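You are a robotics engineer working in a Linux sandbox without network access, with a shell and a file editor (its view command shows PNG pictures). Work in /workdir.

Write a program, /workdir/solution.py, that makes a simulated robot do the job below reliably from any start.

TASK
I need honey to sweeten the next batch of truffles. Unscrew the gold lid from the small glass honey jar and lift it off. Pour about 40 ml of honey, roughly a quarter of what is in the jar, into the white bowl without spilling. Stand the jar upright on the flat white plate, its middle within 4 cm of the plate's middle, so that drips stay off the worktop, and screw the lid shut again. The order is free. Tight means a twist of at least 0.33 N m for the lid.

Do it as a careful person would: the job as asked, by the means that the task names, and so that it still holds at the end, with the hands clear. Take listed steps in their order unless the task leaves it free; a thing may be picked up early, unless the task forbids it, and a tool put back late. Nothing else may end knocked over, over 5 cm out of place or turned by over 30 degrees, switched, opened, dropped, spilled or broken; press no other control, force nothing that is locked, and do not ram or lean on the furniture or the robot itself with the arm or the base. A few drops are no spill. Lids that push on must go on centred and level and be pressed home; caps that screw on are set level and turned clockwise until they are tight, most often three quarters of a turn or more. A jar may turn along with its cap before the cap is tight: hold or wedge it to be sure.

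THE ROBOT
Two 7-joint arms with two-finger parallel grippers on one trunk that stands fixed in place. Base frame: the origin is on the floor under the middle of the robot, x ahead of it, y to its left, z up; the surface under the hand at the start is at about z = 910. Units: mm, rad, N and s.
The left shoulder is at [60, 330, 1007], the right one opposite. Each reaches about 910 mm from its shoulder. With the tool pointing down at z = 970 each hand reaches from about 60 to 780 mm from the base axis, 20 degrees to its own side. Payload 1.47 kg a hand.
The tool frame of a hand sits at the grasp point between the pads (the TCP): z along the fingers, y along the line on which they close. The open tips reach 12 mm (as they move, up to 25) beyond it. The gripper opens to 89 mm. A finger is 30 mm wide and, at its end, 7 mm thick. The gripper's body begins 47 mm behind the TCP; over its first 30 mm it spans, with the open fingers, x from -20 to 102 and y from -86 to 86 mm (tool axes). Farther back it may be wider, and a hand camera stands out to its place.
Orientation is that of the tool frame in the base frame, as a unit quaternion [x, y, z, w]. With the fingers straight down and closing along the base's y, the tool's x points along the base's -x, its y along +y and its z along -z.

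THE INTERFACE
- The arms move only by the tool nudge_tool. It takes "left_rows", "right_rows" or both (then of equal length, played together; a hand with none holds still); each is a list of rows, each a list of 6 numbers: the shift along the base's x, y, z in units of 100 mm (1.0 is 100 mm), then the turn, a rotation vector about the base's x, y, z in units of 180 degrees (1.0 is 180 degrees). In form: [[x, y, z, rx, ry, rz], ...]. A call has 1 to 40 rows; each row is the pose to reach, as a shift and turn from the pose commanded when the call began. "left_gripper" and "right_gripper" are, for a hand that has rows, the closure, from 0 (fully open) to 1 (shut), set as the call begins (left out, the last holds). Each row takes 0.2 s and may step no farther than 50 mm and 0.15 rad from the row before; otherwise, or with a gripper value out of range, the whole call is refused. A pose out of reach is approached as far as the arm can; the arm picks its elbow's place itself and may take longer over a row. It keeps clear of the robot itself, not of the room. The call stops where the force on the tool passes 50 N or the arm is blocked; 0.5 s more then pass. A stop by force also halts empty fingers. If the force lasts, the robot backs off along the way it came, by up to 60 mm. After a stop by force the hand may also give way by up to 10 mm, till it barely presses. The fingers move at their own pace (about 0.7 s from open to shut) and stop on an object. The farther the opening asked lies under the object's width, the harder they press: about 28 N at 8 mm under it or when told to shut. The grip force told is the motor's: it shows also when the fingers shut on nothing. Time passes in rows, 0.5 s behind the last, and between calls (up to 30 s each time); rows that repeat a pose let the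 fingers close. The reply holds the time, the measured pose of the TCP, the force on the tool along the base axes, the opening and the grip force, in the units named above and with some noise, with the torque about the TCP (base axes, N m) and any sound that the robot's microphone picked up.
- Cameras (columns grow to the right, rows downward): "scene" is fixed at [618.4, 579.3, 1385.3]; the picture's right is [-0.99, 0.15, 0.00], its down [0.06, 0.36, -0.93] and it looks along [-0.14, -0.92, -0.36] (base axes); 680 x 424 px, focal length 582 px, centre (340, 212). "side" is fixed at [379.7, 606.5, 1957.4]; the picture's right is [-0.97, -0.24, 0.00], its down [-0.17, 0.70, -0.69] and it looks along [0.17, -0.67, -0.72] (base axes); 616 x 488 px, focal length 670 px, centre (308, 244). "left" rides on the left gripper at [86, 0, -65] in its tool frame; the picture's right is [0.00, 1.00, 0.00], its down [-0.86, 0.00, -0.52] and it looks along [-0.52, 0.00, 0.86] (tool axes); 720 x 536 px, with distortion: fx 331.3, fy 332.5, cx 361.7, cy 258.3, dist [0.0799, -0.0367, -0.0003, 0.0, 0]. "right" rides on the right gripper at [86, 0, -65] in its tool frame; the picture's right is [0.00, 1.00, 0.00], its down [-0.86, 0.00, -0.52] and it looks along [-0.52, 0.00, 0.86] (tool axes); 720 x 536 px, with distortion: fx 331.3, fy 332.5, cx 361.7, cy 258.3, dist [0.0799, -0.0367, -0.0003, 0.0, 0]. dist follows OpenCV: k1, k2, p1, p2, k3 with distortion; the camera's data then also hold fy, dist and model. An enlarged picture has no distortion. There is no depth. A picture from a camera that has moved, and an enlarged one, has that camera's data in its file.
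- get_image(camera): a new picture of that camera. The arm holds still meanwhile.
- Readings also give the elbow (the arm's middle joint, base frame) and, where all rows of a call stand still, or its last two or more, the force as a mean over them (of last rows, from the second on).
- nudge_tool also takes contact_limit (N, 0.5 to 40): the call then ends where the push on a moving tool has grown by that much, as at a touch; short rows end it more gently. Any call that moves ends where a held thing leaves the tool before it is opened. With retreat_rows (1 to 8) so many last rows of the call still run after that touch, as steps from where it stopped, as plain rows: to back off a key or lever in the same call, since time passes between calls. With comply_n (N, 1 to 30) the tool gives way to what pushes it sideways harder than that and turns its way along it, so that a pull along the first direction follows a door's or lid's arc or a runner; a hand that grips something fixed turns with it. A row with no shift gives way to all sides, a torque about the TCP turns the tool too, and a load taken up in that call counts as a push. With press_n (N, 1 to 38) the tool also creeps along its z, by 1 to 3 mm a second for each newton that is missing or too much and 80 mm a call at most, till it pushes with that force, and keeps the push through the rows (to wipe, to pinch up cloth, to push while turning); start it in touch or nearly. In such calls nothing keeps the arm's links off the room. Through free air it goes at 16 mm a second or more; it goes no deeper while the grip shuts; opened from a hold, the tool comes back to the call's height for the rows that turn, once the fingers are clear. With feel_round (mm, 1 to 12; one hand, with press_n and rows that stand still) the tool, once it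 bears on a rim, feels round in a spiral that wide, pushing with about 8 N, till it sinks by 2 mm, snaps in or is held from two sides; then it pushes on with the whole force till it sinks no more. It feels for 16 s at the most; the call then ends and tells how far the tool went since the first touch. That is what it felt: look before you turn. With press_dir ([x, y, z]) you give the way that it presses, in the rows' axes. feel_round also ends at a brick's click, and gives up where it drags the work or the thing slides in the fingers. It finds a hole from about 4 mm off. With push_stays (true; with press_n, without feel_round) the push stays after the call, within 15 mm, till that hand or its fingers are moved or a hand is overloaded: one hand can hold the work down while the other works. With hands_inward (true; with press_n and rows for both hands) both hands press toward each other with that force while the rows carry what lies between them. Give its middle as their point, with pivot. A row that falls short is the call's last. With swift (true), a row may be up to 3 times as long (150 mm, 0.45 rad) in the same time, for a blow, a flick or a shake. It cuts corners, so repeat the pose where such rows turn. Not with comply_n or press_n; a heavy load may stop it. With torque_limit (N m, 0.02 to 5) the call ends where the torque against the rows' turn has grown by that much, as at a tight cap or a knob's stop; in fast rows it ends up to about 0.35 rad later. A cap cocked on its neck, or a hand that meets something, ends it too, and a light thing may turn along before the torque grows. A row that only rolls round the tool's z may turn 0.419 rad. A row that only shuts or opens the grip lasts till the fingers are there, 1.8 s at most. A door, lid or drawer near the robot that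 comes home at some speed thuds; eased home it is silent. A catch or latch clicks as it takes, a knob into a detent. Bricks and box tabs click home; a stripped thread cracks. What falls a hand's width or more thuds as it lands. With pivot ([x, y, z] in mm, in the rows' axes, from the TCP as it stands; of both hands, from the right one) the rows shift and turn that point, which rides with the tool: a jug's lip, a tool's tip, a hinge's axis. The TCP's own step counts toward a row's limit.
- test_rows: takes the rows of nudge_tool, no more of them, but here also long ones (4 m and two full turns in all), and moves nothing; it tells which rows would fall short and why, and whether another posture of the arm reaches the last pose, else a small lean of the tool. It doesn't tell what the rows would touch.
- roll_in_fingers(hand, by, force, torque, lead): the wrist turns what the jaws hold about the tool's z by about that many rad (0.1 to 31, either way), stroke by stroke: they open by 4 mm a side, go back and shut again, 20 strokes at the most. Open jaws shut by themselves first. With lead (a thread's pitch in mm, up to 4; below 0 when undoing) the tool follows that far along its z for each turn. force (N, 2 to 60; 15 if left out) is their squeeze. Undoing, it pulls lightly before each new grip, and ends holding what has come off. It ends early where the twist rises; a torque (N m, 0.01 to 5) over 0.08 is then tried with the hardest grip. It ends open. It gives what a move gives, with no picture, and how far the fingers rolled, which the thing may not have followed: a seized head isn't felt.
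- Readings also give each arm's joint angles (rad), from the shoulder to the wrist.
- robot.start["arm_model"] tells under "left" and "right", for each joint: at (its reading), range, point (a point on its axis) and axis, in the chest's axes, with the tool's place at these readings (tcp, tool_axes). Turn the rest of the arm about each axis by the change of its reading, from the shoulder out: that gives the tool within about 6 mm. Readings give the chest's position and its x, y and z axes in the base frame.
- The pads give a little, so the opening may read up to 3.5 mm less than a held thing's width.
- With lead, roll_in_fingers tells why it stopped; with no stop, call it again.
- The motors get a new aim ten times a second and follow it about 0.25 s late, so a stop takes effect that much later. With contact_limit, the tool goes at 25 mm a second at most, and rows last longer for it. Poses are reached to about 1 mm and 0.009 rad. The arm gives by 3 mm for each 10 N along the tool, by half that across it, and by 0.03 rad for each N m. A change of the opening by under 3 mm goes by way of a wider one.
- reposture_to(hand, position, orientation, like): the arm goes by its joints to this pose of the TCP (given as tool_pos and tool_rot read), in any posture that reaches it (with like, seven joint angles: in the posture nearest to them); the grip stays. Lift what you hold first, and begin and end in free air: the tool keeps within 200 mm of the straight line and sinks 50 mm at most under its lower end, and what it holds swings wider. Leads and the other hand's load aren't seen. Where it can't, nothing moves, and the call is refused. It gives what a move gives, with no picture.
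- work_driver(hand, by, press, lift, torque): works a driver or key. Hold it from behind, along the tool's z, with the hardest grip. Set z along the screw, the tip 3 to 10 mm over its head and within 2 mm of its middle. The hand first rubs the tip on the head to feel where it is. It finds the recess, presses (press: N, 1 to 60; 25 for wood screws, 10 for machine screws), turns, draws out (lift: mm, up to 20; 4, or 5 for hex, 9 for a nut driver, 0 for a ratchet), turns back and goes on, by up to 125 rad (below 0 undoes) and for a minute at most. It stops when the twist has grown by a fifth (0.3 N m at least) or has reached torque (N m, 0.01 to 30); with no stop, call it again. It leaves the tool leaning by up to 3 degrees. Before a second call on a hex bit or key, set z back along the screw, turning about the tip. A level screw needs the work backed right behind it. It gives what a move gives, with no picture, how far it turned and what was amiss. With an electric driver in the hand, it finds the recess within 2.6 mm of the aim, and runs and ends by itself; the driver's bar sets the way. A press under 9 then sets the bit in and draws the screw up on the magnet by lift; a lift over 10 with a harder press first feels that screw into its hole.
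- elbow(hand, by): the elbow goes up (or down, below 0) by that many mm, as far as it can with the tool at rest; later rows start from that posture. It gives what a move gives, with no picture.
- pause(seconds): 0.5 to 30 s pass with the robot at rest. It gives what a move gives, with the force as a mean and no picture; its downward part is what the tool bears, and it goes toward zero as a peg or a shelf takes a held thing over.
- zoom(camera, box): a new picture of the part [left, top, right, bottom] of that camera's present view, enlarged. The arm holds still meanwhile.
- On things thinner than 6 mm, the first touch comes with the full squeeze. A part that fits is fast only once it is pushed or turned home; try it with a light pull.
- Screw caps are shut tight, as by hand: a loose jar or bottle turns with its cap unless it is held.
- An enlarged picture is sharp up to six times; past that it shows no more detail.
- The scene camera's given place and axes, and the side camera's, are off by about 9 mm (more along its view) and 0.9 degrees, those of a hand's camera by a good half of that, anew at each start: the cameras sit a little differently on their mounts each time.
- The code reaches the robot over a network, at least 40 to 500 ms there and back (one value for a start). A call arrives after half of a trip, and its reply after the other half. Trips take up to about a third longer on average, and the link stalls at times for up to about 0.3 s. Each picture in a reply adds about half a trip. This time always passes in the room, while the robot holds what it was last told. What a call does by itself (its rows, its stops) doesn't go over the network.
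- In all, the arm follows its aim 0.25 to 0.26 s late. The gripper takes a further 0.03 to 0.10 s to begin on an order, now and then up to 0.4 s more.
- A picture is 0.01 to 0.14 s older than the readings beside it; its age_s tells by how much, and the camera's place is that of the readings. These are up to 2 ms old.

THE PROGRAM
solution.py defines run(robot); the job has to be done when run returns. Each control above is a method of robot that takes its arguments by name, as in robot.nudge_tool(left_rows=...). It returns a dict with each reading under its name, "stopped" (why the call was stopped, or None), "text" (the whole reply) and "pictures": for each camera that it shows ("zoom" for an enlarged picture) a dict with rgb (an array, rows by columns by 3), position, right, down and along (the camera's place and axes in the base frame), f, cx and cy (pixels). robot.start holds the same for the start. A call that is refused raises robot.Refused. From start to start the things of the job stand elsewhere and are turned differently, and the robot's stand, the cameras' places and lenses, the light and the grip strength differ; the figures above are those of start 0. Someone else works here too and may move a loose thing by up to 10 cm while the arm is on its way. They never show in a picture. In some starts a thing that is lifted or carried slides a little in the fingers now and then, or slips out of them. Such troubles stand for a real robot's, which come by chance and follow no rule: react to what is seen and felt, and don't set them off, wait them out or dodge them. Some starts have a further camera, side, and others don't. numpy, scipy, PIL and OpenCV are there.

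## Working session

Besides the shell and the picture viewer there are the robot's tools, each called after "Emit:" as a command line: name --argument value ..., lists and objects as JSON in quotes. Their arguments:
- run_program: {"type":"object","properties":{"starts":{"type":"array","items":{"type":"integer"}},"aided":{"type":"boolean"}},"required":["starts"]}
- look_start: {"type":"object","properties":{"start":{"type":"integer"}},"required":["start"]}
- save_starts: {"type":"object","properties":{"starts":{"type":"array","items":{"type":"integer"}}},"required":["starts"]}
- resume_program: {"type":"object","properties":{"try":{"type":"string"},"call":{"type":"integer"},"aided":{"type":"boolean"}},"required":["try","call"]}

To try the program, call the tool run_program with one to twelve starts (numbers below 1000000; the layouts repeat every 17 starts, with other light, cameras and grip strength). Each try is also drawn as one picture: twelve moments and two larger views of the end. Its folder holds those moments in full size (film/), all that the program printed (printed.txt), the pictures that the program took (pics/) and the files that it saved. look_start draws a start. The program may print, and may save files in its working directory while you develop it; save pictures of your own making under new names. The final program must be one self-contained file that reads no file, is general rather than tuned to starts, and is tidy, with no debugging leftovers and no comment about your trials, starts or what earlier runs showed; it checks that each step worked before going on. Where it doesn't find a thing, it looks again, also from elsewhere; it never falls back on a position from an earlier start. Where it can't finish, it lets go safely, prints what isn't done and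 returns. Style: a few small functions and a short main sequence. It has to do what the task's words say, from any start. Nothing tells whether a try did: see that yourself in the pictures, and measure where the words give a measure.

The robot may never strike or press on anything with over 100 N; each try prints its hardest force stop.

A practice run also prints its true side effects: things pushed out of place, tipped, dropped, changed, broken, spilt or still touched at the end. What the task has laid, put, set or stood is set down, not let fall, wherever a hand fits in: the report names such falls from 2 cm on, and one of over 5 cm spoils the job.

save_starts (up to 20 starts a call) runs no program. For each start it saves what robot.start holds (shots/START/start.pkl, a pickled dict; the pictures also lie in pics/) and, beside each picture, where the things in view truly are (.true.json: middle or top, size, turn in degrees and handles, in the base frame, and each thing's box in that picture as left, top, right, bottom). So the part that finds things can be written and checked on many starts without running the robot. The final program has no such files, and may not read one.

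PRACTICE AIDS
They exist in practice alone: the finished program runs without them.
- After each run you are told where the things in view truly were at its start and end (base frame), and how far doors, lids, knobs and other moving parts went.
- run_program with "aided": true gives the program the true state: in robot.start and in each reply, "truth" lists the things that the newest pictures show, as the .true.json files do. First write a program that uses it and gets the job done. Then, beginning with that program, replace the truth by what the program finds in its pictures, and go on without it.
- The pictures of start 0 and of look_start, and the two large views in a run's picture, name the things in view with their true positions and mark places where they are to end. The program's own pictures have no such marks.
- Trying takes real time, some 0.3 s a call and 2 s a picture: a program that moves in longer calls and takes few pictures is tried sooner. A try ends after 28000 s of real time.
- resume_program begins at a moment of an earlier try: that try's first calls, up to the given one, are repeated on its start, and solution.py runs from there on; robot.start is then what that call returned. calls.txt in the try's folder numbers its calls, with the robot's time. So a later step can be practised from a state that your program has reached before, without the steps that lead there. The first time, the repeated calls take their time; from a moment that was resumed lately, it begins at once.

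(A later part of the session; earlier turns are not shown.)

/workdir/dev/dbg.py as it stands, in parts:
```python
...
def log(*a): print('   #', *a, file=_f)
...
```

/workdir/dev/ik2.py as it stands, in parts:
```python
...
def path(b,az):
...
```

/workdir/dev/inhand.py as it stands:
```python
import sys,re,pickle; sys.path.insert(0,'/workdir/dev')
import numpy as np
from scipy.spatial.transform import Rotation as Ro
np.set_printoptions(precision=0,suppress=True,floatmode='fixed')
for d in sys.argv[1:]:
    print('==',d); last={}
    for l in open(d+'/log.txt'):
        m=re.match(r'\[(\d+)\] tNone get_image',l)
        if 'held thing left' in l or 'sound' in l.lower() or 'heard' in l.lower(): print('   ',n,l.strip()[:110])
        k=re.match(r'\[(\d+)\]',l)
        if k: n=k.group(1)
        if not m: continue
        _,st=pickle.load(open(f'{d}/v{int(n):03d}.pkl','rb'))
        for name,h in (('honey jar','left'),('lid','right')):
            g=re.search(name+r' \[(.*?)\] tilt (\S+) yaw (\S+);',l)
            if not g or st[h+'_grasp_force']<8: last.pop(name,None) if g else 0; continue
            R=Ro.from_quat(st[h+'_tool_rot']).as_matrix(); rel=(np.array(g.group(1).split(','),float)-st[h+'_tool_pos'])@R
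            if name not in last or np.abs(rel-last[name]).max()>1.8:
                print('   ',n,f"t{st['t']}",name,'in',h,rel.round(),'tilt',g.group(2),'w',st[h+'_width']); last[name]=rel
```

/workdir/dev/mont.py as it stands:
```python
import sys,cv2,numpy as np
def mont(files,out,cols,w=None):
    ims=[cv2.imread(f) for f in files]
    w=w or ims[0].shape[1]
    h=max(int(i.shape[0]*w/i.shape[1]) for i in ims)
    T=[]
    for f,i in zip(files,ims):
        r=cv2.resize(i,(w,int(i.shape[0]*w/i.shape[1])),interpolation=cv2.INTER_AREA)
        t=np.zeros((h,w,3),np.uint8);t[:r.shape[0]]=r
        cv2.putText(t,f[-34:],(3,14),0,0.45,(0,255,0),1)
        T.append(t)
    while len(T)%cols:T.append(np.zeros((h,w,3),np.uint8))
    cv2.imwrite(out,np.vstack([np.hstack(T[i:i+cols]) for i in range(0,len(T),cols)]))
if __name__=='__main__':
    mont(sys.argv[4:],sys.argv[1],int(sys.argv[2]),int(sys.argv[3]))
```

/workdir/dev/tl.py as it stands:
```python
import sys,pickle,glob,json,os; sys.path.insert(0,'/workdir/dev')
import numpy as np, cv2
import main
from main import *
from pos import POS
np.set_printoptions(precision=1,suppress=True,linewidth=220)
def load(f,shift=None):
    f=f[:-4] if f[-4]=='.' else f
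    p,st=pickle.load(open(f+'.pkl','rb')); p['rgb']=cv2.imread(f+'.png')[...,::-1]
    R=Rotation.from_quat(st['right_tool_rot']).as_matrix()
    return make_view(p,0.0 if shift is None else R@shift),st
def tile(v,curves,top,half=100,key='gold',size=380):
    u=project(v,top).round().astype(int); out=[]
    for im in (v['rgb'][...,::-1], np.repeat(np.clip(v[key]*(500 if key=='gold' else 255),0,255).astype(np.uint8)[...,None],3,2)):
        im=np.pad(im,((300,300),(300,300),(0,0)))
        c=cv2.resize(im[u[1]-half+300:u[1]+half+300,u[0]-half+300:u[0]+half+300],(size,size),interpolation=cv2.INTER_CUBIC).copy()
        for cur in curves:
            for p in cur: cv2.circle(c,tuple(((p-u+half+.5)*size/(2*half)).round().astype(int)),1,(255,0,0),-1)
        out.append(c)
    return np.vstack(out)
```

Emit:
run_program --starts '[27,34,36,40]' --aided true

```text
start 27: the program ran to its end; ended at 288 s after 110 calls; force stops 0; side effects: none; picture: runs/025_start27/film.png
truly, at the start (base frame, mm): honey jar middle [622.0, -242.0, 958.0], turned 108.0 degrees; cereal bowl middle [480.0, -29.0, 944.0], turned -163.0 degrees; side plate top [588.0, -415.0, 916.0], turned -86.0 degrees; food processor dial middle [148.0, -529.0, 981.0], turned to 0.0 degrees (shut 0.0, open 60.0); lid middle [622.0, -242.0, 1002.0], turned 108.0 degrees
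truly, at the end (base frame, mm): honey jar middle [589.0, -418.0, 964.0], turned 94.0 degrees; cereal bowl middle [480.0, -29.0, 944.0], turned -163.0 degrees; side plate top [588.0, -415.0, 916.0], turned -86.0 degrees; lid middle [589.0, -418.0, 1009.0], turned 148.0 degrees; pan support middle [715.0, 302.0, 934.0], turned -90.0 degrees; side plate middle [588.0, -415.0, 920.0], turned -86.0 degrees; food processor dial middle [148.0, -529.0, 981.0], turned to 0.0 degrees (shut 0.0, open 60.0)
truly, parts that move: food processor dial turns from 0 (shut) to 60 (open) degrees: 0 at the start, 0 to 0 on the way, 0 at the end; spark button slides from 0 (shut) to 3 (open) mm: -0 at the start, -0 to -0 on the way, -0 at the end; front right hob knob turns from 0 (shut) to 160 (open) degrees: 0 at the start, 0 to 0 on the way, 0 at the end; back right hob knob turns from 0 (shut) to 160 (open) degrees: 0 at the start, 0 to 0 on the way, 0 at the end; back left hob knob turns from 0 (shut) to 160 (open) degrees: 0 at the start, 0 to 0 on the way, 0 at the end; oven timer dial turns from 0 (shut) to 270 (open) degrees: 0 at the start, 0 to 0 on the way, 0 at the end; front left hob knob turns from 0 (shut) to 160 (open) degrees: 0 at the start, 0 to 0 on the way, 0 at the end

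start 34: the program ran to its end; ended at 324 s after 108 calls; force stops 0; side effects: none; picture: runs/025_start34/film.png
truly, at the start (base frame, mm): honey jar middle [549.0, -85.0, 958.0], turned 98.0 degrees; cereal bowl middle [729.0, -58.0, 944.0], turned -101.0 degrees; side plate top [621.0, -382.0, 916.0], turned 32.0 degrees; lid middle [549.0, -85.0, 1002.0], turned 98.0 degrees; food processor dial middle [148.0, -529.0, 981.0], turned to 0.0 degrees (shut 0.0, open 60.0)
truly, at the end (base frame, mm): honey jar middle [622.0, -385.0, 964.0], turned 68.0 degrees; cereal bowl middle [729.0, -58.0, 944.0], turned -101.0 degrees; side plate top [621.0, -382.0, 916.0], turned 32.0 degrees; lid middle [622.0, -385.0, 1009.0], turned -154.0 degrees; small burner cap middle [615.0, 294.0, 938.0], turned -90.0 degrees; pan support middle [715.0, 302.0, 934.0], turned -90.0 degrees; side plate middle [621.0, -382.0, 920.0], turned 32.0 degrees; large burner cap middle [815.0, 294.0, 938.0], turned -90.0 degrees; orange middle [780.0, 418.0, 1007.0], turned 30.0 degrees; orange middle [738.0, 477.0, 1004.0], turned -44.0 degrees; food processor dial middle [148.0, -529.0, 981.0], turned to 0.0 degrees (shut 0.0, open 60.0); green apple middle [791.0, 496.0, 1050.0], turned -65.0 degrees
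truly, parts that move: food processor dial turns from 0 (shut) to 60 (open) degrees: 0 at the start, 0 to 0 on the way, 0 at the end; spark button slides from 0 (shut) to 3 (open) mm: -0 at the start, -0 to -0 on the way, -0 at the end; front right hob knob turns from 0 (shut) to 160 (open) degrees: 0 at the start, 0 to 0 on the way, 0 at the end; back right hob knob turns from 0 (shut) to 160 (open) degrees: 0 at the start, 0 to 0 on the way, 0 at the end; back left hob knob turns from 0 (shut) to 160 (open) degrees: 0 at the start, 0 to 0 on the way, 0 at the end; oven timer dial turns from 0 (shut) to 270 (open) degrees: 0 at the start, 0 to 0 on the way, 0 at the end; front left hob knob turns from 0 (shut) to 160 (open) degrees: 0 at the start, 0 to 0 on the way, 0 at the end

start 36: the program ran to its end; ended at 317 s after 116 calls; force stops 0; side effects: none; picture: runs/025_start36/film.png
truly, at the start (base frame, mm): honey jar middle [402.0, -87.0, 958.0], turned -39.0 degrees; cereal bowl middle [399.0, 53.0, 944.0], turned 91.0 degrees; side plate top [723.0, -168.0, 916.0], turned -70.0 degrees; lid middle [402.0, -87.0, 1002.0], turned -39.0 degrees; spark button middle [435.0, 299.0, 920.0], slid to -0.0 (shut 0.0, open 3.0)
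truly, at the end (base frame, mm): honey jar middle [726.0, -168.0, 964.0], turned -64.0 degrees; cereal bowl middle [399.0, 53.0, 944.0], turned 91.0 degrees; side plate top [723.0, -168.0, 916.0], turned -70.0 degrees; small burner cap middle [565.0, 294.0, 938.0], turned -90.0 degrees; lid middle [726.0, -168.0, 1009.0], turned 12.0 degrees; spark button middle [435.0, 299.0, 920.0], slid to -0.0 (shut 0.0, open 3.0); pan support middle [665.0, 302.0, 934.0], turned -90.0 degrees; front right hob knob middle [437.0, 363.0, 927.0], turned to 0.0 degrees (shut 0.0, open 160.0); side plate middle [723.0, -168.0, 920.0], turned -70.0 degrees; large burner cap middle [765.0, 294.0, 938.0], turned -90.0 degrees; back right hob knob middle [437.0, 419.0, 927.0], turned to 0.0 degrees (shut 0.0, open 160.0); orange middle [730.0, 418.0, 1007.0], turned 30.0 degrees; orange middle [688.0, 477.0, 1004.0], turned -44.0 degrees; back left hob knob middle [437.0, 475.0, 927.0], turned to 0.0 degrees (shut 0.0, open 160.0); wire masher middle [875.0, -378.0, 1328.0], turned -90.0 degrees; green apple middle [741.0, 496.0, 1050.0], turned -65.0 degrees
truly, parts that move: spark button slides from 0 (shut) to 3 (open) mm: -0 at the start, -0 to -0 on the way, -0 at the end; front right hob knob turns from 0 (shut) to 160 (open) degrees: 0 at the start, 0 to 0 on the way, 0 at the end; back right hob knob turns from 0 (shut) to 160 (open) degrees: 0 at the start, 0 to 0 on the way, 0 at the end; back left hob knob turns from 0 (shut) to 160 (open) degrees: 0 at the start, 0 to 0 on the way, 0 at the end; oven timer dial turns from 0 (shut) to 270 (open) degrees: 0 at the start, 0 to 0 on the way, 0 at the end

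start 40: the program ran to its end; ended at 298 s after 113 calls; force stops 0; side effects: none; picture: runs/025_start40/film.png
truly, at the start (base frame, mm): honey jar middle [532.0, -170.0, 958.0], turned 70.0 degrees; cereal bowl middle [552.0, 23.0, 944.0], turned 134.0 degrees; side plate top [612.0, -373.0, 916.0], turned 135.0 degrees; lid middle [532.0, -170.0, 1002.0], turned 70.0 degrees
truly, at the end (base frame, mm): honey jar middle [614.0, -376.0, 964.0], turned 40.0 degrees; cereal bowl middle [552.0, 23.0, 944.0], turned 134.0 degrees; side plate top [612.0, -373.0, 916.0], turned 135.0 degrees; lid middle [614.0, -376.0, 1009.0], turned 107.0 degrees; pan support middle [715.0, 302.0, 934.0], turned -90.0 degrees; side plate middle [612.0, -373.0, 920.0], turned 135.0 degrees; food processor dial middle [148.0, -529.0, 981.0], turned to 0.0 degrees (shut 0.0, open 60.0)
truly, parts that move: spark button slides from 0 (shut) to 3 (open) mm: -0 at the start, -0 to -0 on the way, -0 at the end; front right hob knob turns from 0 (shut) to 160 (open) degrees: 0 at the start, 0 to 0 on the way, 0 at the end; back right hob knob turns from 0 (shut) to 160 (open) degrees: 0 at the start, 0 to 0 on the way, 0 at the end; back left hob knob turns from 0 (shut) to 160 (open) degrees: 0 at the start, 0 to 0 on the way, 0 at the end; oven timer dial turns from 0 (shut) to 270 (open) degrees: 0 at the start, 0 to 0 on the way, 0 at the end; front left hob knob turns from 0 (shut) to 160 (open) degrees: 0 at the start, 0 to 0 on the way, 0 at the end; food processor dial turns from 0 (shut) to 60 (open) degrees: 0 at the start, 0 to 0 on the way, 0 at the end
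```

```bash
cd /workdir; for s in 27 34 36 40; do echo "== $s"; cat runs/025_start$s/printed.txt; grep -h "weigh\|FAIL\|tighten\|grips_fast\|rolled\|heard\|left the tool" runs/025_start$s/log.txt | cut -c1-160; done; python dev/inhand.py runs/025_start{27,34,36,40}
```

```text
== 27
      fingers rolled: -5.76
   # weigh 286.428048412801
   # weigh 241.202567084464
      fingers rolled: 4.451
      fingers rolled: 0.017
   # grips_fast True
   # tighten True
== 34
      fingers rolled: -5.934
   # weigh 283.5565892808431
   # weigh 242.63829665044295
      fingers rolled: 9.756
      fingers rolled: 0.017
   # grips_fast True
   # tighten True
== 36
      fingers rolled: -6.109
   # weigh 279.9672653658957
   # weigh 241.9204318674535
      fingers rolled: 4.59
      fingers rolled: 0.017
   # grips_fast True
   # tighten True
== 40
      fingers rolled: -5.934
   # weigh 284.99231884682206
   # weigh 243.35616143343245
      fingers rolled: 4.573
      fingers rolled: 0.017
   # grips_fast True
   # tighten True
== runs/025_start27
    27 t43.2 lid in right [ 1.  0. 13.] tilt 0 w 58.4
    32 t52.5 honey jar in left [-6. -0. -1.] tilt 0 w 67.8
    35 t76.5 lid in right [ 0. -0. 12.] tilt 0 w 58.3
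    45 t123.2 honey jar in left [-4.  0. -1.] tilt 55 w 67.3
    73 t199.2 lid in right [1. 0. 5.] tilt 3 w 58.3
    101 t275.5 lid in right [ 0. -0. 13.] tilt 1 w 58.8
== runs/025_start34
    27 t47.6 lid in right [-1. -0.  9.] tilt 0 w 58.9
    33 t58.5 honey jar in left [-8.  0.  2.] tilt 0 w 68.2
    36 t82.9 lid in right [-0.  0.  9.] tilt 0 w 58.6
    41 t93.5 honey jar in left [-5. -0.  1.] tilt 4 w 67.2
    99 t309.7 lid in right [ 1.  0. 13.] tilt 1 w 59.8
== runs/025_start36
    27 t45.6 lid in right [-1. -1.  9.] tilt 1 w 58.3
    32 t55.3 honey jar in left [-9.  0. -1.] tilt 0 w 67.2
    36 t80.5 lid in right [ 1. -0.  8.] tilt 0 w 58.4
    41 t91.0 honey jar in left [-6.  0.  0.] tilt 2 w 67.2
    46 t128.2 honey jar in left [-4.  0. -1.] tilt 55 w 67.2
    46 t128.2 lid in right [-1. -0.  0.] tilt 41 w 58.1
    74 t206.4 honey jar in left [ 0.  0. -2.] tilt 1 w 67.2
    88 t236.1 lid in right [ 1.  0. 10.] tilt 1 w 58.7
    107 t303.0 lid in right [-2. -0. 15.] tilt 1 w 58.6
== runs/025_start40
    27 t43.9 lid in right [ 3. -0. 10.] tilt 0 w 59.0
    32 t53.0 honey jar in left [-7. -0. -1.] tilt 0 w 68.3
    35 t76.7 lid in right [-1.  0. 10.] tilt 0 w 58.5
    104 t284.6 lid in right [ 1.  0. 12.] tilt 1 w 59.4
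```

View /workdir/runs/025_start36/film.png

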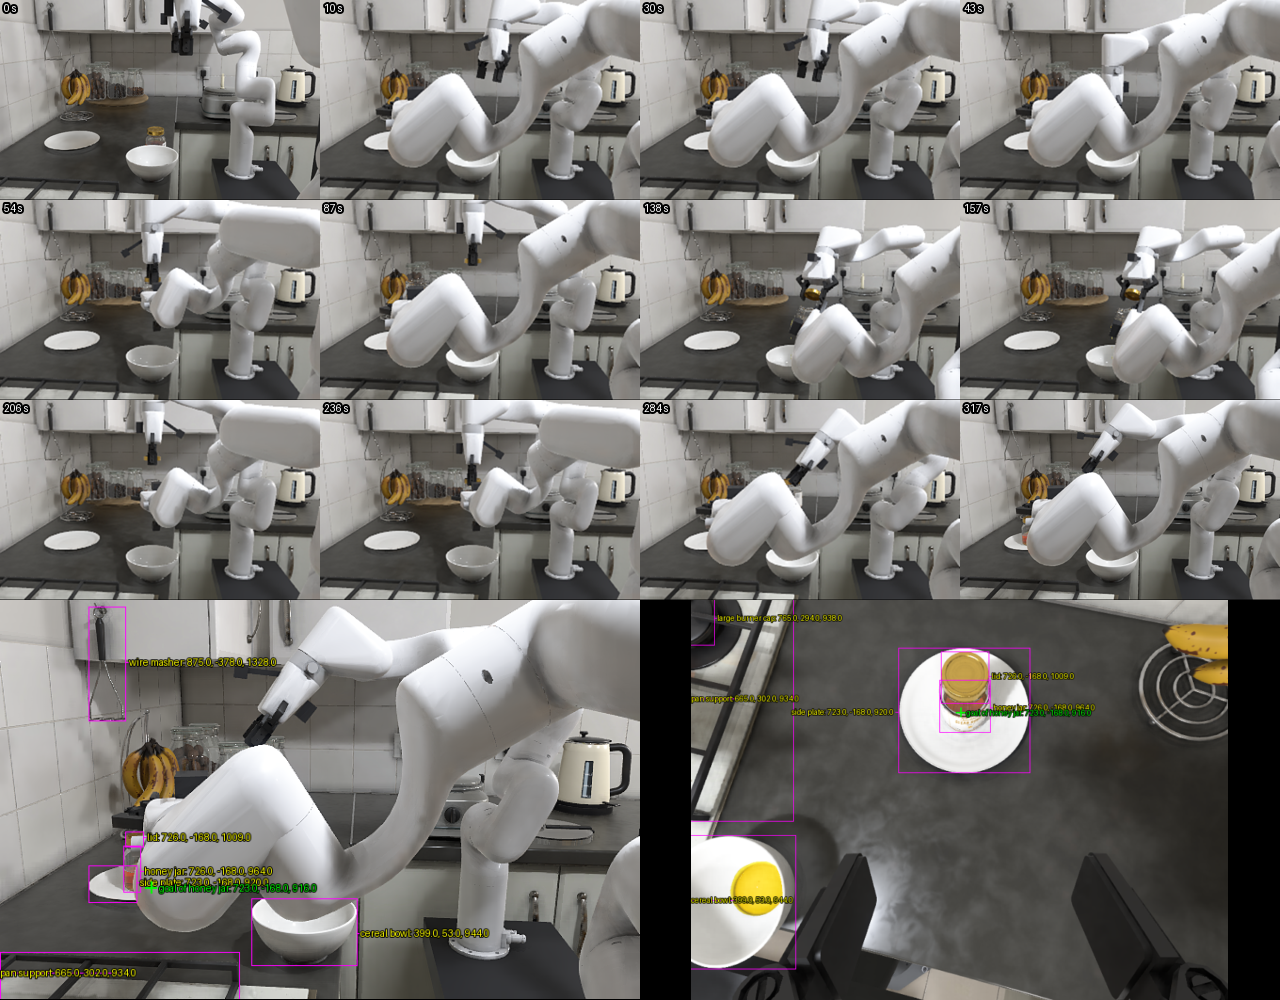

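```bash
cd /workdir; sed -n '/STEP pour done/,/STEP close_jar/p' runs/025_start34/log.txt | cut -c1-210
```

```text
   # STEP pour done
[72] t209.9 nudge_tool {'right_rows': 14}
      L p[519.9, 150.1, 1151.9] F[-0.1, -0.6, -3.9] T[-0.02, -0.01, -0.01] w67.2 g25.9 q[ 0.2 -0.2 -0.3  2.3  1.6  1.4  1. ]
      R p[500.4, -119.9, 1239.6] F[0.2, 0.1, -0.3] T[0.05, 0.04, 0.01] w58.6 g27.5 q[ 0.2  0.3  0.3  0.9 -0.1  2.  -2.6]
[73] t212.9 nudge_tool {'left_rows': 11}
      L p[498.1, -119.8, 1111.9] F[1.0, 0.5, -3.0] T[0.03, 0.0, -0.01] w67.2 g25.4 q[0.5 0.1 0.1 2.1 2.2 0.9 0.8]
      R p[500.1, -119.5, 1239.9] F[-0.1, 0.2, 0.7] T[0.02, -0.02, -0.01] w58.6 g27.3 q[ 0.2  0.3  0.3  0.9 -0.1  2.  -2.6]
[74] tNone get_image {'camera': 'left'} honey jar [498.0, -121.0, 1117.0] tilt 4 yaw 90.0; cereal bowl [729.0, -58.0, 944.0] tilt 0 yaw -101.0; lid [501.0, -119.0, 1231.0] tilt 0 yaw 67.0;
   # fit jar [ 499.4 -121.  1174.9] tilt -2.0 match 0.88
   # jar_mouth (array([ 499.4, -121. , 1174.9]), np.float64(-0.9683141961204624))
   # present_jar [ 499.4 -121.  1174.9]
[75] tNone get_image {'camera': 'right'} honey jar [498.0, -121.0, 1117.0] tilt 4 yaw 90.0; cereal bowl [729.0, -58.0, 944.0] tilt 0 yaw -101.0; lid [501.0, -119.0, 1231.0] tilt 0 yaw 67.0;
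   # fit lid [ 502.9 -120.3 1236.9] tilt 0.0 match 0.78
[76] t215.5 nudge_tool {'right_rows': 3}
      L p[497.6, -119.7, 1111.4] F[0.6, 0.1, -3.8] T[0.03, 0.01, 0.01] w67.2 g25.3 q[0.5 0.1 0.1 2.1 2.2 0.9 0.8]
      R p[496.6, -120.8, 1197.0] F[-0.4, -0.5, -0.2] T[-0.04, 0.01, 0.0] w58.6 g27.9 q[ 0.2  0.1  0.3  1.2 -0.   1.8 -2.6]
[77] tNone get_image {'camera': 'right'} honey jar [498.0, -121.0, 1117.0] tilt 4 yaw 90.0; cereal bowl [729.0, -58.0, 944.0] tilt 0 yaw -101.0; lid [497.0, -121.0, 1188.0] tilt 0 yaw 67.0;
   # fit lid [ 498.9 -121.5 1193.7] tilt 0.0 match 0.89
[78] t217.1 nudge_tool {'right_rows': 1}
      L p[497.5, -119.7, 1111.5] F[-0.8, -0.8, -3.2] T[0.03, 0.0, 0.02] w67.2 g25.8 q[0.5 0.1 0.1 2.1 2.2 0.9 0.8]
      R p[496.5, -120.5, 1187.6] F[-0.7, 0.1, -0.5] T[0.05, -0.03, 0.01] w58.6 g27.6 q[ 0.2  0.1  0.3  1.3 -0.   1.8 -2.6]
[79] t219.9 nudge_tool {'right_rows': 13, 'contact_limit': 3}
      L p[498.3, -119.5, 1109.8] F[-0.4, -0.9, -4.9] T[0.04, 0.02, 0.0] w67.2 g25.8 q[0.5 0.1 0.1 2.1 2.2 0.9 0.8]
      R p[497.7, -118.9, 1173.4] F[-0.1, 1.9, 0.8] T[0.0, -0.01, -0.03] w58.6 g27.6 q[ 0.2  0.1  0.3  1.3 -0.   1.7 -2.6]
      stopped in row 10 (right hand): the force on the tool changed by as much as was asked; the commanded pose now lies on the row's line, as far along as the tool got
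[80] tNone get_image {'camera': 'right'} honey jar [499.0, -121.0, 1116.0] tilt 3 yaw 90.0; cereal bowl [729.0, -58.0, 944.0] tilt 0 yaw -101.0; lid [499.0, -119.0, 1164.0] tilt 0 yaw 67.0;
   # fit lid [ 500.  -119.6 1170.3] tilt 0.0 match 0.88
[81] tNone get_image {'camera': 'left'} honey jar [499.0, -121.0, 1116.0] tilt 3 yaw 90.0; cereal bowl [729.0, -58.0, 944.0] tilt 0 yaw -101.0; lid [499.0, -119.0, 1164.0] tilt 0 yaw 67.0;
   # fit jar [ 500.  -121.7 1173.3] tilt -1.2 match 0.85
   # jar_mouth (array([ 500. , -121.7, 1173.3]), np.float64(-0.13834801366382266))
   # seat_lid None
[82] t260.8 roll_in_fingers {'hand': 'right', 'by': 12, 'force': 28, 'torque': 0.6, 'lead': 3}
      L p[498.3, -119.3, 1109.4] F[-0.21, -0.11, -3.55] T[0.01, 0.03, -0.01] w67.2 g26.7 q[0.5 0.1 0.1 2.1 2.2 0.9 0.8]
      R p[498.7, -120.0, 1170.2] F[-0.15, -0.01, -0.02] T[0.01, 0.01, -0.05] w72.8 g0.0 q[ 0.3  0.1  0.2  1.3 -0.   1.7 -0. ]
      fingers rolled: 9.756
      strokes: 5
      stopped: the twist at the wrist rose to the torque asked for
[83] t261.8 nudge_tool {'right_rows': 1, 'right_gripper': 0.12}
      L p[498.3, -119.3, 1109.5] F[0.21, -0.23, -3.65] T[-0.01, 0.02, 0.0] w67.2 g25.8 q[0.5 0.1 0.1 2.1 2.2 0.9 0.8]
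      R p[498.8, -120.0, 1170.2] F[-0.1, -0.24, -0.34] T[0.01, -0.02, 0.0] w78.0 g0.2 q[ 0.3  0.1  0.2  1.3 -0.   1.7 -0. ]
[84] tNone get_image {'camera': 'right'} honey jar [499.0, -122.0, 1116.0] tilt 2 yaw 89.0; cereal bowl [729.0, -58.0, 944.0] tilt 0 yaw -101.0; lid [499.0, -120.0, 1160.0] tilt 2 yaw -133.0;
   # fit lid [ 498.4 -121.6 1166.4] tilt 0.0 match 0.74
[85] t263.6 nudge_tool {'right_rows': 2}
      L p[498.3, -119.3, 1109.5] F[0.5, 0.5, -3.7] T[0.01, 0.02, 0.04] w67.2 g26.1 q[0.5 0.1 0.1 2.1 2.2 0.9 0.8]
      R p[498.1, -121.5, 1169.7] F[-0.5, -0.3, -0.3] T[-0.02, 0.03, 0.01] w78.0 g0.1 q[ 0.3  0.1  0.2  1.3 -0.   1.7  0.2]
[86] t275.7 roll_in_fingers {'hand': 'right', 'by': 12, 'force': 28, 'torque': 0.6, 'lead': 3}
      L p[498.3, -119.3, 1109.5] F[-0.01, -0.32, -3.41] T[0.01, 0.0, 0.0] w67.2 g25.5 q[0.5 0.1 0.1 2.1 2.2 0.9 0.8]
      R p[498.1, -120.4, 1170.4] F[0.0, 0.15, 0.06] T[-0.01, 0.02, -0.02] w73.3 g0.0 q[ 0.3  0.1  0.2  1.3 -0.   1.7  0.2]
      fingers rolled: 0.017
      strokes: 2
      stopped: the twist at the wrist rose to the torque asked for
[87] t277.4 nudge_tool {'right_rows': 1, 'right_gripper': 1}
      L p[498.4, -119.3, 1109.4] F[0.21, 0.07, -3.44] T[0.03, 0.04, 0.02] w67.2 g26.1 q[0.5 0.1 0.1 2.1 2.2 0.9 0.8]
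      R p[497.6, -120.4, 1170.4] F[-0.12, -0.06, 0.06] T[-0.02, 0.04, 0.0] w58.9 g27.6 q[ 0.3  0.1  0.2  1.3 -0.   1.7  0.2]
[88] t279.4 nudge_tool {'right_rows': 9, 'contact_limit': 4}
      L p[498.1, -119.5, 1111.4] F[0.1, -0.9, -2.6] T[-0.04, 0.02, -0.01] w67.2 g26.1 q[0.5 0.1 0.1 2.1 2.2 0.9 0.8]
      R p[497.5, -120.9, 1172.2] F[-0.3, 0.6, -0.4] T[-0.01, 0.02, 0.01] w58.9 g27.8 q[ 0.3  0.1  0.2  1.3 -0.   1.7  0.2]
      stopped in row 6 (right hand): the force on the tool changed by as much as was asked; the commanded pose now lies on the row's line, as far along as the tool got
[89] t280.4 nudge_tool {'right_rows': 1}
      L p[498.3, -119.0, 1110.1] F[0.1, 1.2, -4.7] T[0.0, -0.04, -0.02] w67.2 g26.0 q[0.5 0.1 0.1 2.1 2.2 0.9 0.8]
      R p[497.4, -120.2, 1171.0] F[1.5, -1.6, 1.3] T[0.0, -0.02, -0.03] w58.9 g27.9 q[ 0.3  0.1  0.2  1.3 -0.   1.7  0.2]
   # grips_fast True
   # tighten True
   # STEP close_jar done
```

```bash
cd /workdir; cat dev/h5.py; cat dev/h1.py | head -40; grep -h "camera': 'left'" runs/02[15]_start*/log.txt | cut -c1-110; python dev/mont.py dev/m.png 2 720 runs/025_start34/v035.png runs/025_start34/v074.png runs/021_start27/v029.png runs/021_start27/v067.png
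```

```text
import sys; sys.path.insert(0,'/workdir/dev')
from h1 import *
out=[]
for f in sys.argv[1:]:
    v,st=load(f); p,R=pose(st,'left')
    top,tilt=track(v,JAR,p+66*UP,R[:,1]); px=project(v,silhouette(v,JAR,top,turn(R[:,1],tilt)))
    found,clear=edges(v['amber'],px,4)
    print(f,(top-p)@R,round(tilt,1),((found-px)*NORMALS).sum(1)[JAR['arc']][np.r_[3:41,0:3]].round(1))
    c=np.hstack([cv2.resize(im[170:400,160:560],None,fx=2.2,fy=2.2,interpolation=cv2.INTER_CUBIC) for im in (v['rgb'][...,::-1],np.repeat((v['amber']*800).astype(np.uint8)[...,None],3,2))])
    for a,b in zip(px[JAR['arc']],found[JAR['arc']]):
        for o in (0,880):
            cv2.circle(c,tuple(((a-[160,170]+.5)*2.2+[o,0]).round().astype(int)),2,(255,0,0),-1); cv2.circle(c,tuple(((b-[160,170]+.5)*2.2+[o,0]).round().astype(int)),1,(0,0,255),-1)
    out.append(c)
cv2.imwrite('dev/m.png',np.vstack(out))
import sys,re,time; sys.path.insert(0,'/workdir/dev')
from tl import *
def pics(d,cam):
    for l in open(d+'/log.txt'):
        m=re.match(r"\[(\d+)\] tNone get_image \{'camera': '%s'\}"%cam,l)
        if not m: continue
        tr={}
        for name in('honey jar','lid'):
            g=re.search(name+r' \[(.*?)\] tilt (\S+) yaw (\S+);',l)
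            if g: tr[name]=(np.array(g.group(1).split(','),float),float(g.group(2)))
        yield f'{d}/v{int(m.group(1)):03d}',tr
def pose(st,h): return np.array(st[h+'_tool_pos']),Rotation.from_quat(st[h+'_tool_rot']).as_matrix()
def amber(v):
    img=cv2.GaussianBlur(v['rgb'].astype(np.float32),(0,0),0.7)+1
    grey=img.mean(2); usable=(grey>np.median(grey))&(img.max(2)<250)
    img/=np.median(img[usable]/grey[usable][:,None],axis=0)
    return (img[...,0]-img[...,2])/(img.max(2)+15)
if __name__=='__main__':
    out=[]
    for f in ['runs/020_start34/v025','runs/020_start34/v070','runs/020_start33/v069','runs/020_start28/v073']:
        v,st=load(f); a=amber(v)
        out.append(np.vstack([v['rgb'][160:536,120:560,::-1],np.repeat(np.clip(a*255,0,255).astype(np.uint8)[160:536,120:560,None],3,2)]))
    cv2.imwrite('dev/m.png',np.hstack(out))
[29] tNone get_image {'camera': 'left'} honey jar [522.0, -202.0, 1118.0] tilt 0 yaw 119.0; cereal bowl [480.0
[67] tNone get_image {'camera': 'left'} honey jar [520.0, -202.0, 1116.0] tilt 4 yaw 120.0; cereal bowl [480.0
[75] tNone get_image {'camera': 'left'} honey jar [520.0, -201.0, 1114.0] tilt 4 yaw 120.0; cereal bowl [480.0
[78] tNone get_image {'camera': 'left'} honey jar [520.0, -200.0, 1113.0] tilt 2 yaw 120.0; cereal bowl [480.0
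[28] tNone get_image {'camera': 'left'} honey jar [442.0, -260.0, 1120.0] tilt 0 yaw 41.0; cereal bowl [578.0,
[66] tNone get_image {'camera': 'left'} honey jar [440.0, -260.0, 1119.0] tilt 0 yaw 41.0; cereal bowl [578.0,
[74] tNone get_image {'camera': 'left'} honey jar [440.0, -260.0, 1117.0] tilt 0 yaw 41.0; cereal bowl [578.0,
[40] tNone get_image {'camera': 'left'} honey jar [499.0, -122.0, 1121.0] tilt 0 yaw 92.0; cereal bowl [729.0,
[78] tNone get_image {'camera': 'left'} honey jar [500.0, -120.0, 1120.0] tilt 2 yaw 91.0; cereal bowl [729.0,
[92] tNone get_image {'camera': 'left'} honey jar [500.0, -120.0, 1117.0] tilt 0 yaw 91.0; cereal bowl [729.0,
[28] tNone get_image {'camera': 'left'} honey jar [422.0, -139.0, 1121.0] tilt 0 yaw -59.0; cereal bowl [399.0
[66] tNone get_image {'camera': 'left'} honey jar [419.0, -138.0, 1119.0] tilt 0 yaw -59.0; cereal bowl [399.0
[73] tNone get_image {'camera': 'left'} honey jar [420.0, -138.0, 1117.0] tilt 0 yaw -59.0; cereal bowl [399.0
[76] tNone get_image {'camera': 'left'} honey jar [420.0, -137.0, 1115.0] tilt 0 yaw -59.0; cereal bowl [399.0
[35] tNone get_image {'camera': 'left'} honey jar [522.0, -200.0, 1115.0] tilt 0 yaw 116.0; cereal bowl [480.0
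[73] tNone get_image {'camera': 'left'} honey jar [519.0, -198.0, 1119.0] tilt 2 yaw 120.0; cereal bowl [480.0
[80] tNone get_image {'camera': 'left'} honey jar [519.0, -198.0, 1117.0] tilt 1 yaw 120.0; cereal bowl [480.0
[83] tNone get_image {'camera': 'left'} honey jar [519.0, -198.0, 1116.0] tilt 0 yaw 120.0; cereal bowl [480.0
[36] tNone get_image {'camera': 'left'} honey jar [496.0, -123.0, 1122.0] tilt 0 yaw 87.0; cereal bowl [729.0,
[74] tNone get_image {'camera': 'left'} honey jar [498.0, -121.0, 1117.0] tilt 4 yaw 90.0; cereal bowl [729.0,
[81] tNone get_image {'camera': 'left'} honey jar [499.0, -121.0, 1116.0] tilt 3 yaw 90.0; cereal bowl [729.0,
[36] tNone get_image {'camera': 'left'} honey jar [419.0, -161.0, 1122.0] tilt 0 yaw -60.0; cereal bowl [399.0
[74] tNone get_image {'camera': 'left'} honey jar [421.0, -157.0, 1114.0] tilt 1 yaw -60.0; cereal bowl [399.0
[89] tNone get_image {'camera': 'left'} honey jar [420.0, -159.0, 1114.0] tilt 1 yaw -60.0; cereal bowl [399.0
[35] tNone get_image {'camera': 'left'} honey jar [523.0, -179.0, 1119.0] tilt 0 yaw 65.0; cereal bowl [552.0,
[74] tNone get_image {'camera': 'left'} honey jar [519.0, -179.0, 1120.0] tilt 0 yaw 65.0; cereal bowl [552.0,
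[76] tNone get_image {'camera': 'left'} honey jar [519.0, -179.0, 1122.0] tilt 3 yaw 65.0; cereal bowl [552.0,
[83] tNone get_image {'camera': 'left'} honey jar [520.0, -179.0, 1120.0] tilt 3 yaw 65.0; cereal bowl [552.0,
[86] tNone get_image {'camera': 'left'} honey jar [519.0, -179.0, 1119.0] tilt 1 yaw 64.0; cereal bowl [552.0,[ WARN:0@0.008] global loadsave.cpp:275 findDecoder imread_('runs/025_start34/v035.png'): can't open/read file: check file path/integrity
Traceback (most recent call last):
  File "/workdir/dev/mont.py", line 15, in <module>
    mont(sys.argv[4:],sys.argv[1],int(sys.argv[2]),int(sys.argv[3]))
    ~~~~^^^^^^^^^^^^^^^^^^^^^^^^^^^^^^^^^^^^^^^^^^^^^^^^^^^^^^^^^^^^
  File "/workdir/dev/mont.py", line 5, in mont
    h=max(int(i.shape[0]*w/i.shape[1]) for i in ims)
  File "/workdir/dev/mont.py", line 5, in <genexpr>
    h=max(int(i.shape[0]*w/i.shape[1]) for i in ims)
              ^^^^^^^
AttributeError: 'NoneType' object has no attribute 'shape'
```

```bash
cd /workdir; python dev/mont.py dev/m.png 3 660 runs/025_start34/v036.png runs/025_start34/v074.png runs/021_start27/v029.png runs/021_start27/v067.png runs/025_start36/v074.png runs/025_start40/v076.png;  sed -n '/STEP pour done/,/seat_lid/p' runs/025_start40/log.txt | cut -c1-210
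```

```text
   # STEP pour done
[71] t197.1 nudge_tool {'right_rows': 14}
      L p[520.2, 151.5, 1148.0] F[-0.5, 0.1, -4.4] T[-0.03, 0.01, 0.01] w68.3 g27.6 q[ 0.2 -0.2 -0.3  2.3  1.6  1.4  1. ]
      R p[520.3, -179.4, 1239.1] F[-0.4, 0.1, -0.1] T[0.01, 0.02, 0.02] w58.5 g27.8 q[ 0.2  0.3  0.2  0.9 -0.   2.  -2.7]
[72] t200.8 nudge_tool {'left_rows': 14}
      L p[520.3, -182.5, 1117.2] F[-1.0, 0.0, -2.2] T[0.0, 0.0, 0.0] w68.3 g28.1 q[0.6 0.2 0.1 1.9 2.2 0.8 0.8]
      R p[520.4, -179.4, 1239.1] F[0.4, 0.3, -0.3] T[0.0, 0.01, -0.01] w58.5 g27.8 q[ 0.2  0.3  0.2  0.9 -0.   2.  -2.7]
[73] t201.7 nudge_tool {'left_rows': 1}
      L p[519.7, -179.5, 1112.9] F[0.1, 0.7, -4.1] T[0.03, 0.01, 0.04] w68.3 g27.0 q[0.6 0.2 0.1 1.9 2.2 0.8 0.8]
      R p[520.5, -179.2, 1239.1] F[-0.5, 0.0, 0.2] T[0.05, -0.01, 0.01] w58.5 g27.2 q[ 0.2  0.3  0.2  0.9 -0.   2.  -2.7]
[74] tNone get_image {'camera': 'left'} honey jar [519.0, -179.0, 1120.0] tilt 0 yaw 65.0; cereal bowl [552.0, 23.0, 944.0] tilt 0 yaw 134.0; lid [521.0, -179.0, 1229.0] tilt 0 yaw 45.0;
   # fit jar [ 518.7 -177.  1178.9] tilt -1.3 match 0.73
   # jar_mouth (array([ 518.7, -177. , 1178.9]), np.float64(-3.0062819858807663))
[75] t203.1 nudge_tool {'left_rows': 1}
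      L p[519.7, -180.1, 1113.6] F[0.1, -1.0, -3.5] T[0.04, -0.02, -0.02] w68.3 g27.8 q[0.6 0.2 0.1 1.9 2.1 0.7 0.8]
      R p[520.5, -179.1, 1239.1] F[0.9, 0.8, 0.0] T[-0.01, 0.0, -0.02] w58.5 g27.1 q[ 0.2  0.3  0.2  0.9 -0.   2.  -2.7]
[76] tNone get_image {'camera': 'left'} honey jar [519.0, -179.0, 1122.0] tilt 3 yaw 65.0; cereal bowl [552.0, 23.0, 944.0] tilt 0 yaw 134.0; lid [521.0, -179.0, 1229.0] tilt 0 yaw 45.0;
   # fit jar [ 519.7 -180.5 1181.1] tilt 1.9 match 0.76
   # jar_mouth (array([ 519.7, -180.5, 1181.1]), np.float64(0.21009302612564928))
   # present_jar [ 519.7 -180.5 1181.1]
[77] tNone get_image {'camera': 'right'} honey jar [519.0, -180.0, 1121.0] tilt 3 yaw 65.0; cereal bowl [552.0, 23.0, 944.0] tilt 0 yaw 134.0; lid [521.0, -179.0, 1229.0] tilt 0 yaw 45.0;
   # fit lid [ 520.1 -179.9 1235.5] tilt 0.0 match 0.88
[78] t205.4 nudge_tool {'right_rows': 3}
      L p[519.7, -179.6, 1114.7] F[0.9, 0.7, -2.8] T[-0.01, -0.02, -0.01] w68.3 g27.3 q[0.6 0.2 0.1 1.9 2.1 0.7 0.8]
      R p[519.4, -180.2, 1204.8] F[-0.2, -0.2, -0.4] T[-0.01, -0.01, 0.0] w58.5 g27.9 q[ 0.1  0.1  0.2  1.2 -0.   1.8 -2.7]
[79] tNone get_image {'camera': 'right'} honey jar [519.0, -179.0, 1121.0] tilt 3 yaw 65.0; cereal bowl [552.0, 23.0, 944.0] tilt 0 yaw 134.0; lid [520.0, -180.0, 1195.0] tilt 1 yaw 45.0;
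   # fit lid [ 519.  -180.7 1201.7] tilt 0.0 match 0.78
[80] t206.9 nudge_tool {'right_rows': 1}
      L p[519.6, -179.6, 1114.7] F[0.0, 1.2, -3.0] T[0.01, -0.01, -0.01] w68.3 g28.2 q[0.6 0.2 0.1 1.9 2.1 0.7 0.8]
      R p[520.3, -180.2, 1193.7] F[-0.1, 0.4, -0.3] T[0.01, -0.03, 0.0] w58.5 g27.9 q[ 0.1  0.1  0.2  1.2 -0.   1.8 -2.7]
[81] t208.7 nudge_tool {'right_rows': 13, 'contact_limit': 3}
      L p[519.7, -179.3, 1113.8] F[-0.7, 0.1, -4.5] T[0.03, 0.02, -0.06] w68.3 g27.5 q[0.6 0.2 0.1 1.9 2.1 0.7 0.8]
      R p[519.9, -179.5, 1186.8] F[-0.2, -0.1, -0.1] T[0.03, 0.03, -0.02] w58.5 g27.5 q[ 0.1  0.1  0.2  1.3 -0.   1.8 -2.7]
      stopped in row 6 (right hand): the force on the tool changed by as much as was asked; the commanded pose now lies on the row's line, as far along as the tool got
[82] tNone get_image {'camera': 'right'} honey jar [520.0, -179.0, 1120.0] tilt 3 yaw 65.0; cereal bowl [552.0, 23.0, 944.0] tilt 0 yaw 134.0; lid [520.0, -179.0, 1176.0] tilt 0 yaw 45.0;
   # fit lid [ 519.6 -180.  1183.2] tilt 0.0 match 0.88
[83] tNone get_image {'camera': 'left'} honey jar [520.0, -179.0, 1120.0] tilt 3 yaw 65.0; cereal bowl [552.0, 23.0, 944.0] tilt 0 yaw 134.0; lid [520.0, -179.0, 1177.0] tilt 0 yaw 45.0;
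   # fit jar [ 519.9 -181.1 1179.4] tilt 2.5 match 0.80
   # jar_mouth (array([ 519.9, -181.1, 1179.4]), np.float64(0.7513879938360919))
[84] t221.1 nudge_tool {'right_rows': 3, 'press_n': 4, 'feel_round': 5}
      L p[519.6, -179.8, 1112.5] F[0.7, 0.81, -6.99] T[0.08, 0.11, -0.04] w67.7 g27.6 q[0.6 0.2 0.1 1.9 2.1 0.7 0.8]
      R p[519.6, -180.0, 1176.6] F[-0.69, -0.84, 3.38] T[-0.11, -0.07, 0.04] w58.9 g28.1 q[ 0.1  0.1  0.2  1.3 -0.   1.7 -2.7]
      the right tool went since the first touch: [-0.2, -0.5, -6.0]
      stopped in row 3 (right hand): it sank and bears again, or is held from two sides; the commanded pose is now the measured one
[85] tNone get_image {'camera': 'right'} honey jar [519.0, -179.0, 1119.0] tilt 1 yaw 64.0; cereal bowl [552.0, 23.0, 944.0] tilt 0 yaw 134.0; lid [520.0, -180.0, 1166.0] tilt 1 yaw 43.0;
   # fit lid [ 519.1 -180.6 1172.7] tilt 0.0 match 0.85
[86] tNone get_image {'camera': 'left'} honey jar [519.0, -179.0, 1119.0] tilt 1 yaw 64.0; cereal bowl [552.0, 23.0, 944.0] tilt 0 yaw 134.0; lid [520.0, -180.0, 1166.0] tilt 1 yaw 43.0;
   # fit jar [ 519.  -178.8 1178.2] tilt -0.1 match 0.85
   # jar_mouth (array([ 519. , -178.8, 1178.2]), np.float64(-1.7882297813704167))
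   # seat_lid None
```

View /workdir/dev/m.png

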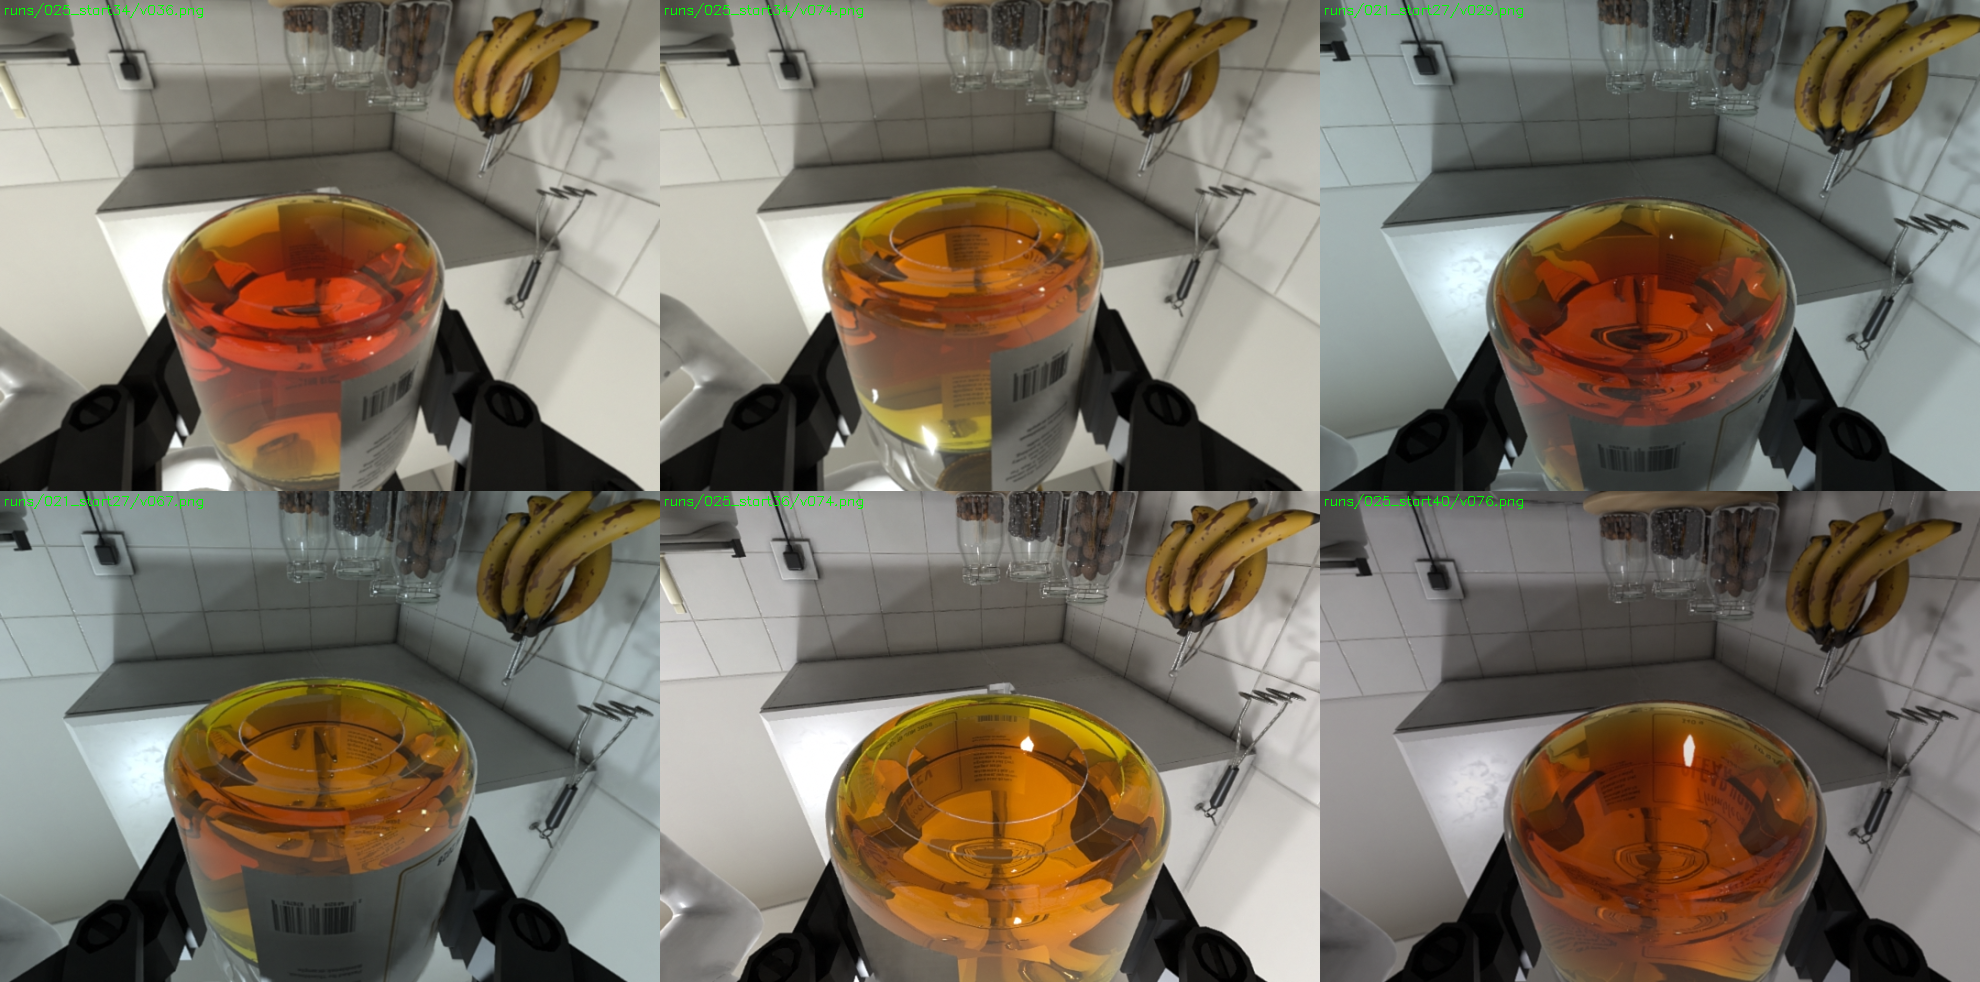

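```bash
cd /workdir; cat > dev/h6.py <<'E'
import sys; sys.path.insert(0,'/workdir/dev')
from h1 import *
fs=['runs/025_start34/v036','runs/025_start34/v074','runs/021_start27/v029','runs/025_start36/v074','runs/025_start40/v076','runs/021_start31/v066']
out=[]
for f in fs:
    v,st=load(f); g=np.log(cv2.GaussianBlur(v['rgb'].astype(np.float32),(0,0),0.8)+10)
    e=np.linalg.norm(cv2.Sobel(g,-1,1,0),axis=2)/8
    out.append(np.vstack([v['rgb'][250:536,150:570,::-1],np.repeat(np.clip(e*1500,0,255).astype(np.uint8)[250:536,150:570,None],3,2)]))
cv2.imwrite('dev/m.png',cv2.resize(np.vstack([np.hstack(out[:3]),np.hstack(out[3:])]),None,fx=1.5,fy=1.5))
E
python dev/h6.py
```

```text
(no output)
```

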